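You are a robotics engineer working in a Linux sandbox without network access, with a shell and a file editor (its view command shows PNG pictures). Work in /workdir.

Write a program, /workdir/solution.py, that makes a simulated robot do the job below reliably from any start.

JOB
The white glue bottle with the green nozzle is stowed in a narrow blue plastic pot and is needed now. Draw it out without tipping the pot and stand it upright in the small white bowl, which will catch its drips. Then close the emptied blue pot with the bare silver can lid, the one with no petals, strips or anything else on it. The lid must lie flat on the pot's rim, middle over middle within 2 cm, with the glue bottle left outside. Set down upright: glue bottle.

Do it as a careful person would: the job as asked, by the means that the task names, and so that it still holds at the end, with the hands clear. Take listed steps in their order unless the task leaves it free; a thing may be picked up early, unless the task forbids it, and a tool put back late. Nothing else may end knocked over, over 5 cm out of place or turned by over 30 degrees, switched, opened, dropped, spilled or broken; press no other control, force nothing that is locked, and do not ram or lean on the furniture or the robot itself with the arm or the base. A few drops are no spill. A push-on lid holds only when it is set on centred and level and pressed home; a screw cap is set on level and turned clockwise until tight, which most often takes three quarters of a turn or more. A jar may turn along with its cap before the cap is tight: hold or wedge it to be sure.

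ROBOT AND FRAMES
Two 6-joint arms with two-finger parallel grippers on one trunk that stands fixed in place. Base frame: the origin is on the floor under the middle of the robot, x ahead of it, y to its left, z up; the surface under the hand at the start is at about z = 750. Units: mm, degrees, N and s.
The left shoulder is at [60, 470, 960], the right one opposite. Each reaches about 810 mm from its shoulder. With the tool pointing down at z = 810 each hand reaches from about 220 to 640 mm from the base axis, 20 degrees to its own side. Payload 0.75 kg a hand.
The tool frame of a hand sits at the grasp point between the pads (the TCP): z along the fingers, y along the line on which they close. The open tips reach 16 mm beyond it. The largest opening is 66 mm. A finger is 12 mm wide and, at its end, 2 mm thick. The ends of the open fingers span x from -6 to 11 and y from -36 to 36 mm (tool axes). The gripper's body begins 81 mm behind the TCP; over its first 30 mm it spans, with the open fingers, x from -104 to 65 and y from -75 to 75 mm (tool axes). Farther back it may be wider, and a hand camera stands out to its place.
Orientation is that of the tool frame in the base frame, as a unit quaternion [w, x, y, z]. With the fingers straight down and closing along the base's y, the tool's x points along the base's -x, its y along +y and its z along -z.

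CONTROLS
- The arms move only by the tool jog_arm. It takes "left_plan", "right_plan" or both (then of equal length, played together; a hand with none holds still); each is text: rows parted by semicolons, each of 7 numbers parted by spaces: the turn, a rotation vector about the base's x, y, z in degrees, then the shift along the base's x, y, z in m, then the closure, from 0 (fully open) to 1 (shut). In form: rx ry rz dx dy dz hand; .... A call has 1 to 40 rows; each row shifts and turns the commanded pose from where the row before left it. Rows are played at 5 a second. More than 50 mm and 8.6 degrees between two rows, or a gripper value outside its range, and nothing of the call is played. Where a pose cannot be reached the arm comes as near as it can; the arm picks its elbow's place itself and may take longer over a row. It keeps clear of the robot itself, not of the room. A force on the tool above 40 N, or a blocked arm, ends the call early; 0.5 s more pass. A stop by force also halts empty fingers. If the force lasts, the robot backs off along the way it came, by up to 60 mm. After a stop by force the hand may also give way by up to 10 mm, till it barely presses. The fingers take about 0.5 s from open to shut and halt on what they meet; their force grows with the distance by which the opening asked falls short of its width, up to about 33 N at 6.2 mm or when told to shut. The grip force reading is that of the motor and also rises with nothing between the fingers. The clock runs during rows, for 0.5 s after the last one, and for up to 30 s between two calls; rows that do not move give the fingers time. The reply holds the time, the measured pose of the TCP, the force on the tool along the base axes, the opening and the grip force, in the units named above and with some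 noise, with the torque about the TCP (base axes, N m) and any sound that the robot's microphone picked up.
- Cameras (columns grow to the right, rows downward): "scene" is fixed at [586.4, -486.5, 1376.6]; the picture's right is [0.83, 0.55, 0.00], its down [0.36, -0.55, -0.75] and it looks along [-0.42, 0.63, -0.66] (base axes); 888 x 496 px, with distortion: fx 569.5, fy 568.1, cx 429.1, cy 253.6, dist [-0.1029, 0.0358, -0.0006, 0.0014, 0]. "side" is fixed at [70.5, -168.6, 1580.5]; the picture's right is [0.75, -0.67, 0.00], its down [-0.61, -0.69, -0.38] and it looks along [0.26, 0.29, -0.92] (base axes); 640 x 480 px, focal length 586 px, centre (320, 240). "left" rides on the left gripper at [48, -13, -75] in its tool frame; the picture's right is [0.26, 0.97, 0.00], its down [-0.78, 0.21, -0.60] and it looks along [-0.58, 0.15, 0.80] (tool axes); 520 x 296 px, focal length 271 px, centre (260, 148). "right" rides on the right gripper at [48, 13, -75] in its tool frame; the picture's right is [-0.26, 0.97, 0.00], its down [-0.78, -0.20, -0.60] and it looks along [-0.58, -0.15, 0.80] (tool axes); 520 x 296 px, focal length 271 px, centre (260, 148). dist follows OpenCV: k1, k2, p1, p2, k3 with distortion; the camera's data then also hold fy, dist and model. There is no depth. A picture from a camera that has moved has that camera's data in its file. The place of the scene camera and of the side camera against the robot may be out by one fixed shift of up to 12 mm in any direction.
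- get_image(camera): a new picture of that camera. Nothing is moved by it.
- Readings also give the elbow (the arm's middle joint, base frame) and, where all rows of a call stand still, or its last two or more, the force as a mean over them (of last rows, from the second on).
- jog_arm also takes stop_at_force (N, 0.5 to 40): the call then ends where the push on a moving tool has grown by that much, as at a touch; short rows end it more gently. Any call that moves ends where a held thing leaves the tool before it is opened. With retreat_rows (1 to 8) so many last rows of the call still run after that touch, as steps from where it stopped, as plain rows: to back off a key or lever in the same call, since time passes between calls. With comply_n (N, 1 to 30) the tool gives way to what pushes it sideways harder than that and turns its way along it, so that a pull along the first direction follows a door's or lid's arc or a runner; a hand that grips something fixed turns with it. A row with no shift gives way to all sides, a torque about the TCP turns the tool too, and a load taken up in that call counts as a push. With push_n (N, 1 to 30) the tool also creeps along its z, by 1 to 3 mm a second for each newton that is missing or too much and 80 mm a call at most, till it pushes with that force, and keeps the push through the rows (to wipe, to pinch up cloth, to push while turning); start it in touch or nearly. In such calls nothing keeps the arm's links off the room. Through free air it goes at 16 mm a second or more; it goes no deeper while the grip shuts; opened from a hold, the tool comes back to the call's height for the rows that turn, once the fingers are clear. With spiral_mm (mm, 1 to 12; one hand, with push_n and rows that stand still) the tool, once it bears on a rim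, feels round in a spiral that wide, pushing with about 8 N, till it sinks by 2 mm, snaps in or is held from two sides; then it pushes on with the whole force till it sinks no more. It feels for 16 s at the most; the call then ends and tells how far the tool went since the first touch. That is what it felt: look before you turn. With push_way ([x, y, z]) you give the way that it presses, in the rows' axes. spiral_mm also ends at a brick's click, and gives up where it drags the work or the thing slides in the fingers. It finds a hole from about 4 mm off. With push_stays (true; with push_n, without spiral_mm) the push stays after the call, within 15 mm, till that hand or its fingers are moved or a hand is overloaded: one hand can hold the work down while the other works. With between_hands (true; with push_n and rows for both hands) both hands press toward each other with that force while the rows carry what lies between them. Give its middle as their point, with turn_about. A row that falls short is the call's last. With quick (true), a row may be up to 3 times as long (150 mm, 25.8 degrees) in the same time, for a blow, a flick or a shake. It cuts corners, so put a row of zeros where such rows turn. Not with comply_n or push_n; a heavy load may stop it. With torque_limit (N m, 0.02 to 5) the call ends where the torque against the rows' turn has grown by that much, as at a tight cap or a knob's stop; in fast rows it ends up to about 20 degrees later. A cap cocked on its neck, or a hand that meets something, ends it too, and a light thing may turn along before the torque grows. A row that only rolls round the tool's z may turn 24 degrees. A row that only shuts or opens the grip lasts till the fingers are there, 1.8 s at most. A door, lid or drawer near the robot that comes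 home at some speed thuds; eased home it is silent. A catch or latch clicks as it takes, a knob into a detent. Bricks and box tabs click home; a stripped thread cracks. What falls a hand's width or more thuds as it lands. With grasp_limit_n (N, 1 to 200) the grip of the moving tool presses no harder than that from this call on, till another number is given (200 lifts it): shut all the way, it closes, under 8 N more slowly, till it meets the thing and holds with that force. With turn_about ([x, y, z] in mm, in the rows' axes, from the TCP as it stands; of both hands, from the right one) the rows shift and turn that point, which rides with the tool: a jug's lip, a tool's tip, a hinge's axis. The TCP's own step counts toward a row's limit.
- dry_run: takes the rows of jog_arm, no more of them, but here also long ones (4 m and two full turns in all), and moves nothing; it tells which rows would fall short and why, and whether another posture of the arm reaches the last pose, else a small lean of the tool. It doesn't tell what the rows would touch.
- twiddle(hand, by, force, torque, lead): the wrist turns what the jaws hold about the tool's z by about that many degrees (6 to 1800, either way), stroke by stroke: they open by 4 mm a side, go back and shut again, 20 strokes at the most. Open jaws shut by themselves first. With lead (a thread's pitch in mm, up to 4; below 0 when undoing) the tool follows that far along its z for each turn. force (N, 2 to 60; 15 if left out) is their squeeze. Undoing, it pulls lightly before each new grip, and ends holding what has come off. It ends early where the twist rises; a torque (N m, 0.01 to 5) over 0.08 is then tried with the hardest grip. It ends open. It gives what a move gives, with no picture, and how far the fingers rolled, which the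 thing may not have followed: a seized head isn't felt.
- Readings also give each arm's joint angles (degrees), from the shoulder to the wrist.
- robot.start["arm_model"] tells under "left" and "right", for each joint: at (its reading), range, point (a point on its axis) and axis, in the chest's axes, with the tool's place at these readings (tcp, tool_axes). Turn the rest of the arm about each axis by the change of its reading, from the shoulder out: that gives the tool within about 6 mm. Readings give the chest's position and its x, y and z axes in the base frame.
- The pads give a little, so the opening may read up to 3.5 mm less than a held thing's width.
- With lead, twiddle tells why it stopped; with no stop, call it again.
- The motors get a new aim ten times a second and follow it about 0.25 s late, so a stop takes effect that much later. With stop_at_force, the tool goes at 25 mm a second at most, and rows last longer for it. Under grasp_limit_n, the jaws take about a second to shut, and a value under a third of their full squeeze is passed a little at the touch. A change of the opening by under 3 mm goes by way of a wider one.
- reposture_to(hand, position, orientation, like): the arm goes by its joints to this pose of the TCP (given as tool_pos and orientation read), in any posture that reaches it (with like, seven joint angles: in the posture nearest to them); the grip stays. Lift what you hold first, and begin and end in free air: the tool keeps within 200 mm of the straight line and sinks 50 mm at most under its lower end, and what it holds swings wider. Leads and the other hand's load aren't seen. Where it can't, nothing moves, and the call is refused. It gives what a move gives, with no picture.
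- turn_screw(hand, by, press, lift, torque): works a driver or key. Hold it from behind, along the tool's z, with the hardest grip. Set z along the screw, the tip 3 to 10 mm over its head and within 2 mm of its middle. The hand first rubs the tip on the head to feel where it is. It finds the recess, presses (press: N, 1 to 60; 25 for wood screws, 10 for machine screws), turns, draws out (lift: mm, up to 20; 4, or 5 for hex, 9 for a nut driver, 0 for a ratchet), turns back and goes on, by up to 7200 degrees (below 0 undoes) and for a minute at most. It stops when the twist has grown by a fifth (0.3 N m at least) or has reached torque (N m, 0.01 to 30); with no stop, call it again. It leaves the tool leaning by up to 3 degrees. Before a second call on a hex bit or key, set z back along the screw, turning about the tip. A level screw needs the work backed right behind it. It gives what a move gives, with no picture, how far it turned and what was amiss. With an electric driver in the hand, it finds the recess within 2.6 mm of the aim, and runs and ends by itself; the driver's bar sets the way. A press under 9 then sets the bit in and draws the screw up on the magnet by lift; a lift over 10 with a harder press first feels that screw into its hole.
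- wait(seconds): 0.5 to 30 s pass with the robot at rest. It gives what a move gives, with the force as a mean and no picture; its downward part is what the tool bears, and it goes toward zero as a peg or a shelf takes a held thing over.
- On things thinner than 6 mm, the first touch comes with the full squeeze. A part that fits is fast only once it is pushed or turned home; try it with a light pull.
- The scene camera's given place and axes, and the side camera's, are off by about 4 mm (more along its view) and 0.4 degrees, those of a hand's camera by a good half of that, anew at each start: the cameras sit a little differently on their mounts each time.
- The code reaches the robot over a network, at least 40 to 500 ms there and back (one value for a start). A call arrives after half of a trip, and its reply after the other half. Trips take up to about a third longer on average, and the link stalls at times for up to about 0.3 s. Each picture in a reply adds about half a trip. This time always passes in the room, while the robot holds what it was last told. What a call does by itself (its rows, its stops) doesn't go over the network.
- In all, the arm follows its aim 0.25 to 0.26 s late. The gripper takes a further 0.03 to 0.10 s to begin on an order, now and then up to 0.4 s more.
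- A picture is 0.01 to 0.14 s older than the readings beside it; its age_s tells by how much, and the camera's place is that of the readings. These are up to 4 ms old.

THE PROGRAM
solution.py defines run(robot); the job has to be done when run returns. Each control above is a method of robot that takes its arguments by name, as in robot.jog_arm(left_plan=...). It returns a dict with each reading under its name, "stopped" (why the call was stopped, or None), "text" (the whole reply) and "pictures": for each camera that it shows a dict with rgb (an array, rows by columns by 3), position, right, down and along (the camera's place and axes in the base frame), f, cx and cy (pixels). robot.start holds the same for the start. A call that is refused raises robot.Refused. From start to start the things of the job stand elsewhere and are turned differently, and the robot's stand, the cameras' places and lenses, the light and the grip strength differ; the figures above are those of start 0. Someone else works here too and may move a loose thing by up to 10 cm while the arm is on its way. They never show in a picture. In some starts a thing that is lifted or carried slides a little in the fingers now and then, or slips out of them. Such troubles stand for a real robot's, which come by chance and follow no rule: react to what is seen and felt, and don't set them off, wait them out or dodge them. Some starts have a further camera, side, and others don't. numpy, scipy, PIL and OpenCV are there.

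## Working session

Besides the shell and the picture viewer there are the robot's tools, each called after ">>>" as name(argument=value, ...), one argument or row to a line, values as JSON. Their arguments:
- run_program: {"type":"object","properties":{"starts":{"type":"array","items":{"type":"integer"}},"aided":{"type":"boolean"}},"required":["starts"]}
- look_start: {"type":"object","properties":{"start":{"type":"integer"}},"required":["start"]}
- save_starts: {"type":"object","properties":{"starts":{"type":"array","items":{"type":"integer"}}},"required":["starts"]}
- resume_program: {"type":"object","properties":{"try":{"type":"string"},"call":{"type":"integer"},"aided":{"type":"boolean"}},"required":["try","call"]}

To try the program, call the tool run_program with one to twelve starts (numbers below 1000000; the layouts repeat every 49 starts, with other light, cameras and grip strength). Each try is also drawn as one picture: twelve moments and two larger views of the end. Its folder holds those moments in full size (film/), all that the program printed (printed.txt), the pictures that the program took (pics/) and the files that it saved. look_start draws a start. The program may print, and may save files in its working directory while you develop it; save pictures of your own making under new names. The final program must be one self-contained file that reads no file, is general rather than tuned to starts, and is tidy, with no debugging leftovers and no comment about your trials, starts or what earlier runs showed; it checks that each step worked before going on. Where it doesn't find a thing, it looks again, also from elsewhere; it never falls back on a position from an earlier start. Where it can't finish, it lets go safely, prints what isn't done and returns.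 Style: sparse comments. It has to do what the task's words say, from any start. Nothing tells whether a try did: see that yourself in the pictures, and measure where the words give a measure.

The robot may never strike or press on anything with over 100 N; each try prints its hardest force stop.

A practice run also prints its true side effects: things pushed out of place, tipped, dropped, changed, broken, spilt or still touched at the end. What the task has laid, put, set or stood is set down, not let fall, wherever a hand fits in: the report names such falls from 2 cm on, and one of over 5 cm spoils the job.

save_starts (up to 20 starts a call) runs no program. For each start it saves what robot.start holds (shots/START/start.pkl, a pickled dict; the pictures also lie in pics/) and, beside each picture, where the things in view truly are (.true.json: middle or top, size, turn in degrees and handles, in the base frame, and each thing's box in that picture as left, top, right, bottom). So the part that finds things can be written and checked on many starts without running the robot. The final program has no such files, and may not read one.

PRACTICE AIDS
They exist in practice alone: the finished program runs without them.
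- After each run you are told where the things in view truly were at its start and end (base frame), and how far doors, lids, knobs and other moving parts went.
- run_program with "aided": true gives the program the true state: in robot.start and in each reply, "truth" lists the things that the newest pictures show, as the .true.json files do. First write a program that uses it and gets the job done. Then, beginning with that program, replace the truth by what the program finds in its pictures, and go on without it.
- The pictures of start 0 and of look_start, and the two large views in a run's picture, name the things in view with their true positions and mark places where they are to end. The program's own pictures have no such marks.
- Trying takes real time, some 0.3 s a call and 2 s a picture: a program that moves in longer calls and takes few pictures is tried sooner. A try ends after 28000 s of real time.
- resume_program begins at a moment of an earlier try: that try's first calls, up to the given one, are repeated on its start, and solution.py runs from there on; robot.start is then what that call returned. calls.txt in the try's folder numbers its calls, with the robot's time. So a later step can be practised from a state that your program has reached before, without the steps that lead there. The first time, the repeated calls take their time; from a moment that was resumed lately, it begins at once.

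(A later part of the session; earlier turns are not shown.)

View /workdir/v/retries.png

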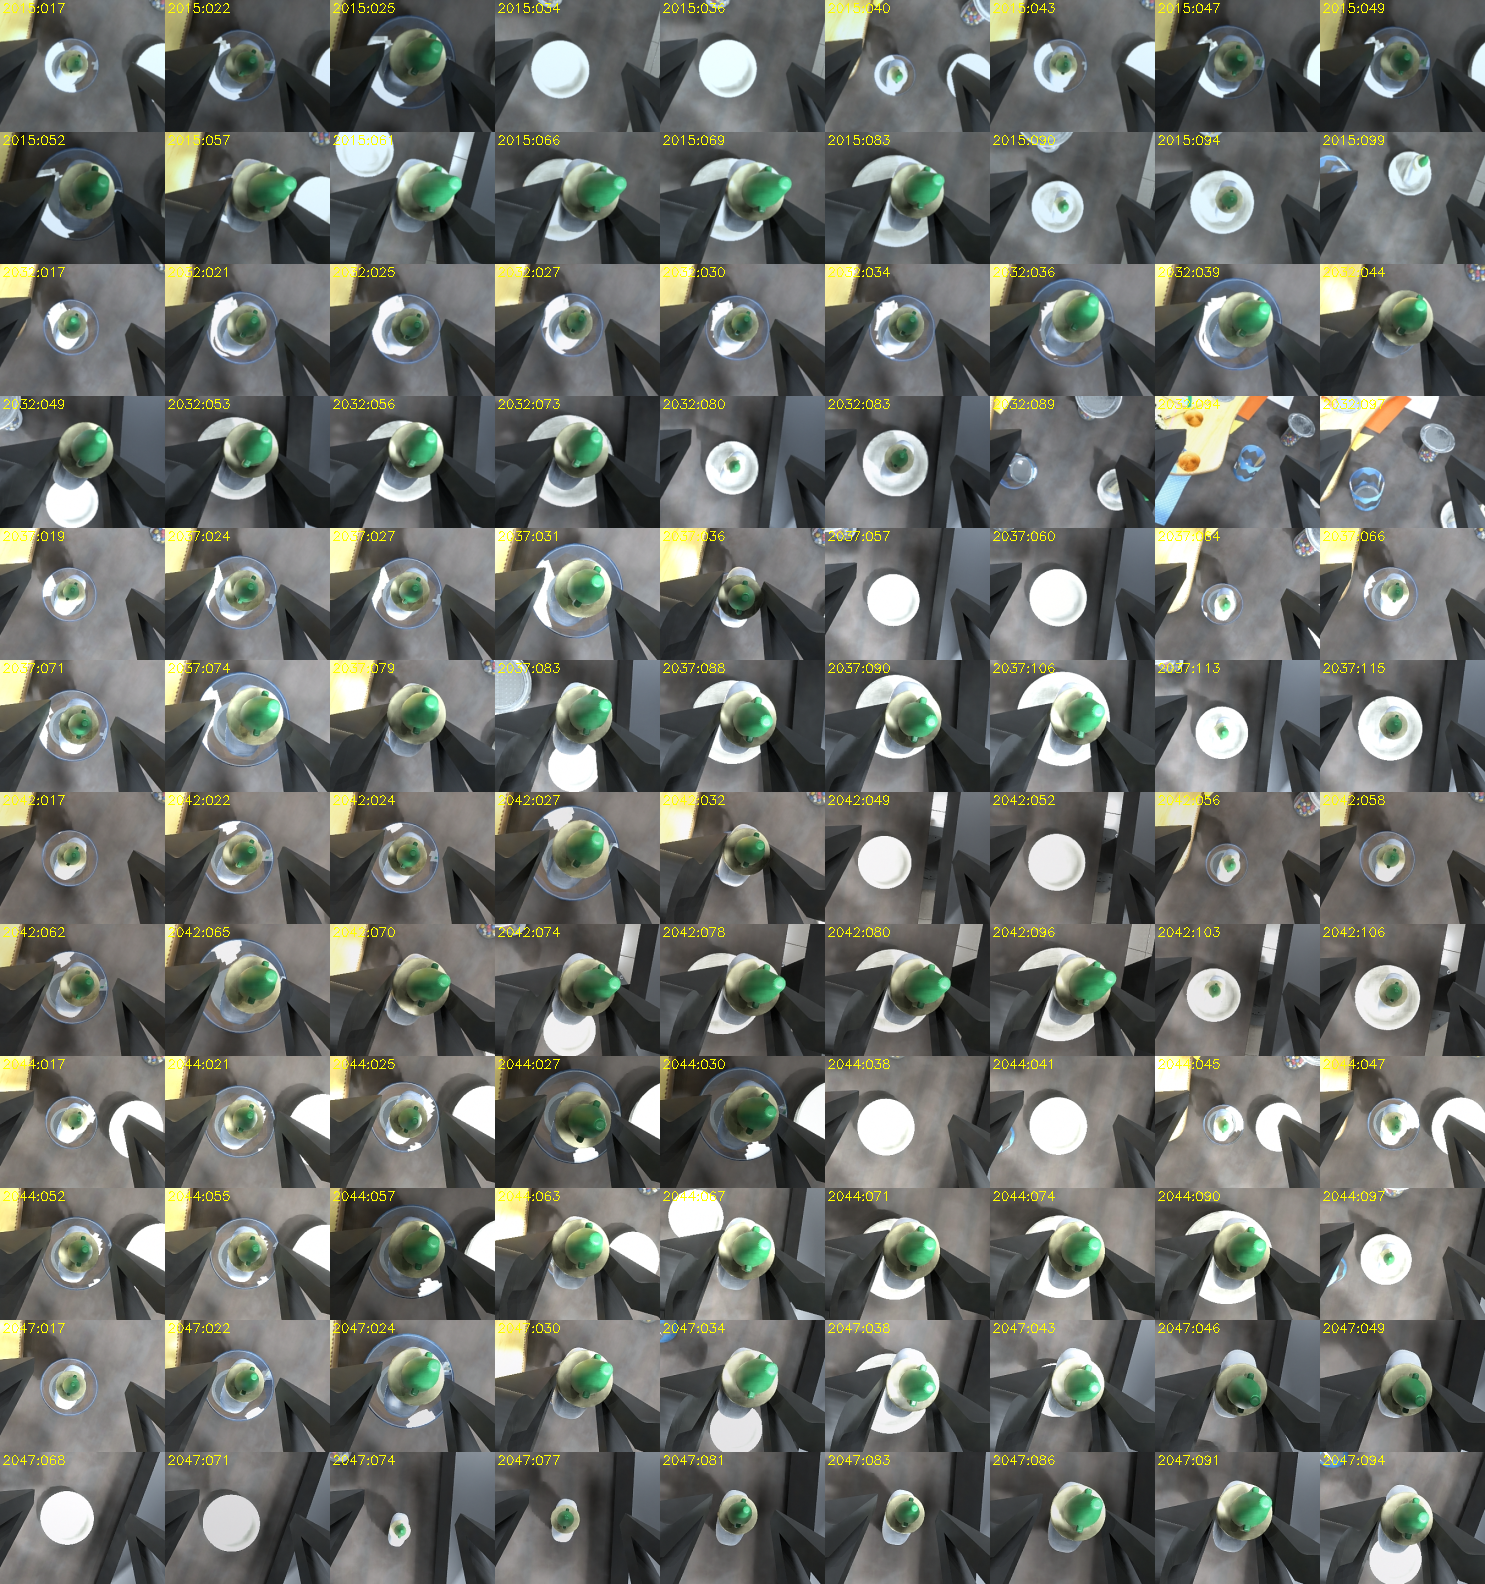

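```bash
cd /workdir; sed -n 17,28p runs/042_start2015/calls.txt | tr '\n' ';'; echo; sed -n 36,46p runs/042_start2015/calls.txt | tr '\n' ';'; echo; echo; sed -n 24,35p runs/047_start2044/calls.txt | tr '\n' ';'; echo; sed -n 46,56p runs/047_start2044/calls.txt | tr '\n' ';'; echo; cmp solution.py runs/047_start2047/solution.py && echo final-identical; grep -cE "note\(|#D|pickle|open\(|truth" solution.py
```

```text
17 33.4 s jog_arm;18 33.7 s get_image;19 37.3 s jog_arm;20 37.4 s get_image;21 40.1 s jog_arm;22 41.4 s jog_arm;23 45.0 s jog_arm;24 47.7 s jog_arm;25 49.1 s jog_arm;26 50.3 s reposture_to;27 50.4 s get_image;28 53.0 s jog_arm;
36 68.6 s jog_arm;37 68.7 s get_image;38 71.8 s jog_arm;39 72.0 s get_image;40 75.5 s jog_arm;41 75.7 s get_image;42 78.5 s jog_arm;43 79.7 s jog_arm;44 84.7 s jog_arm;45 84.8 s get_image;46 88.7 s jog_arm;

24 43.1 s get_image;25 45.7 s jog_arm;26 46.9 s jog_arm;27 51.6 s jog_arm;28 53.9 s jog_arm;29 55.1 s jog_arm;30 56.3 s reposture_to;31 56.4 s get_image;32 58.8 s jog_arm;33 58.9 s get_image;34 61.8 s jog_arm;35 64.2 s jog_arm;
46 82.7 s get_image;47 85.0 s jog_arm;48 86.2 s jog_arm;49 91.1 s jog_arm;50 91.2 s get_image;51 95.3 s jog_arm;52 99.0 s jog_arm;53 99.1 s get_image;54 104.8 s jog_arm;55 107.8 s jog_arm;56 108.0 s get_image;
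final-identical
0
```

View /workdir/runs/047_start2047/film.png

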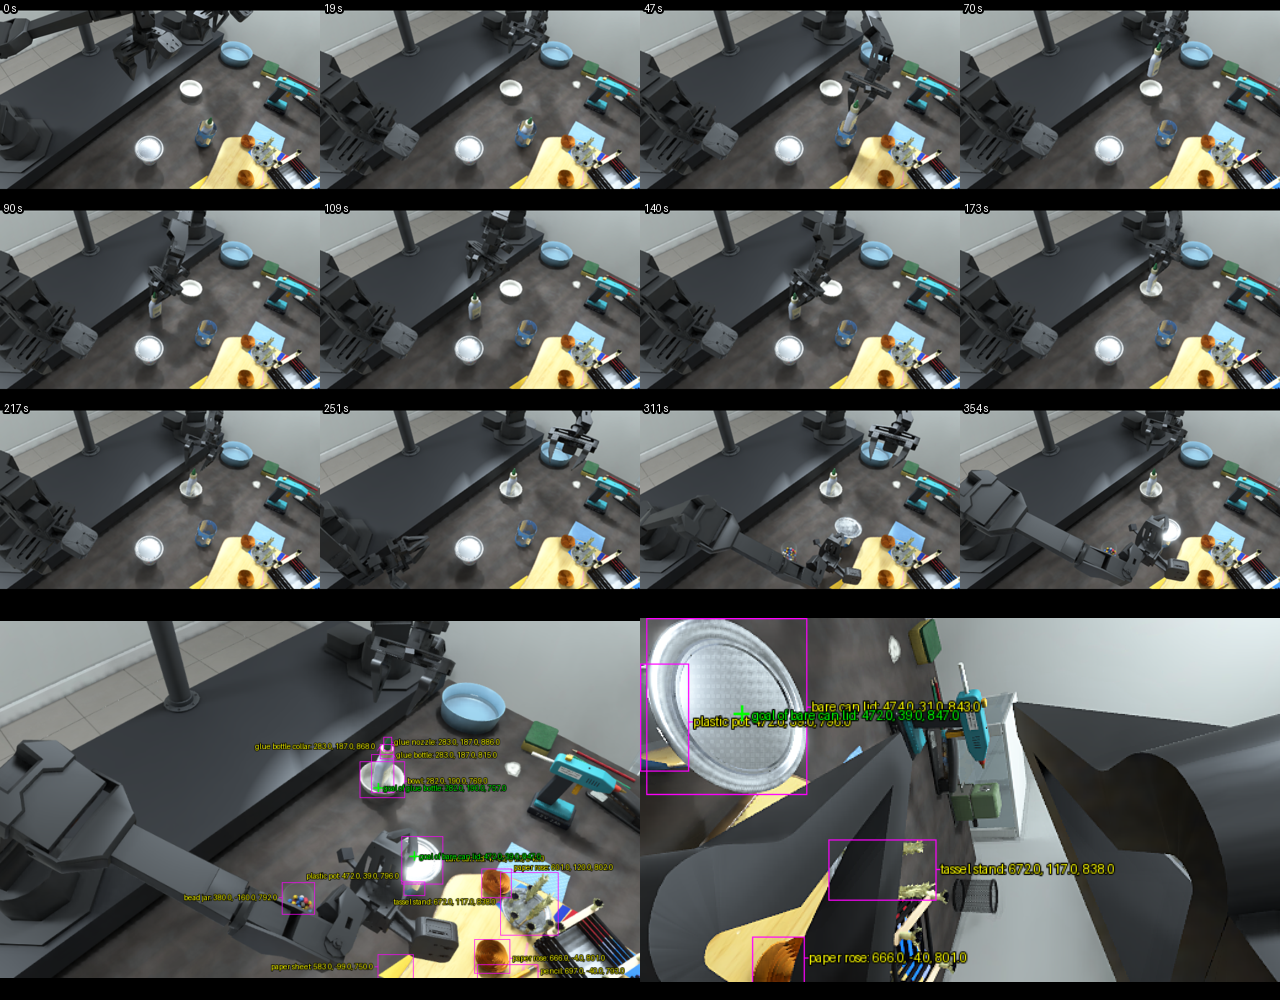

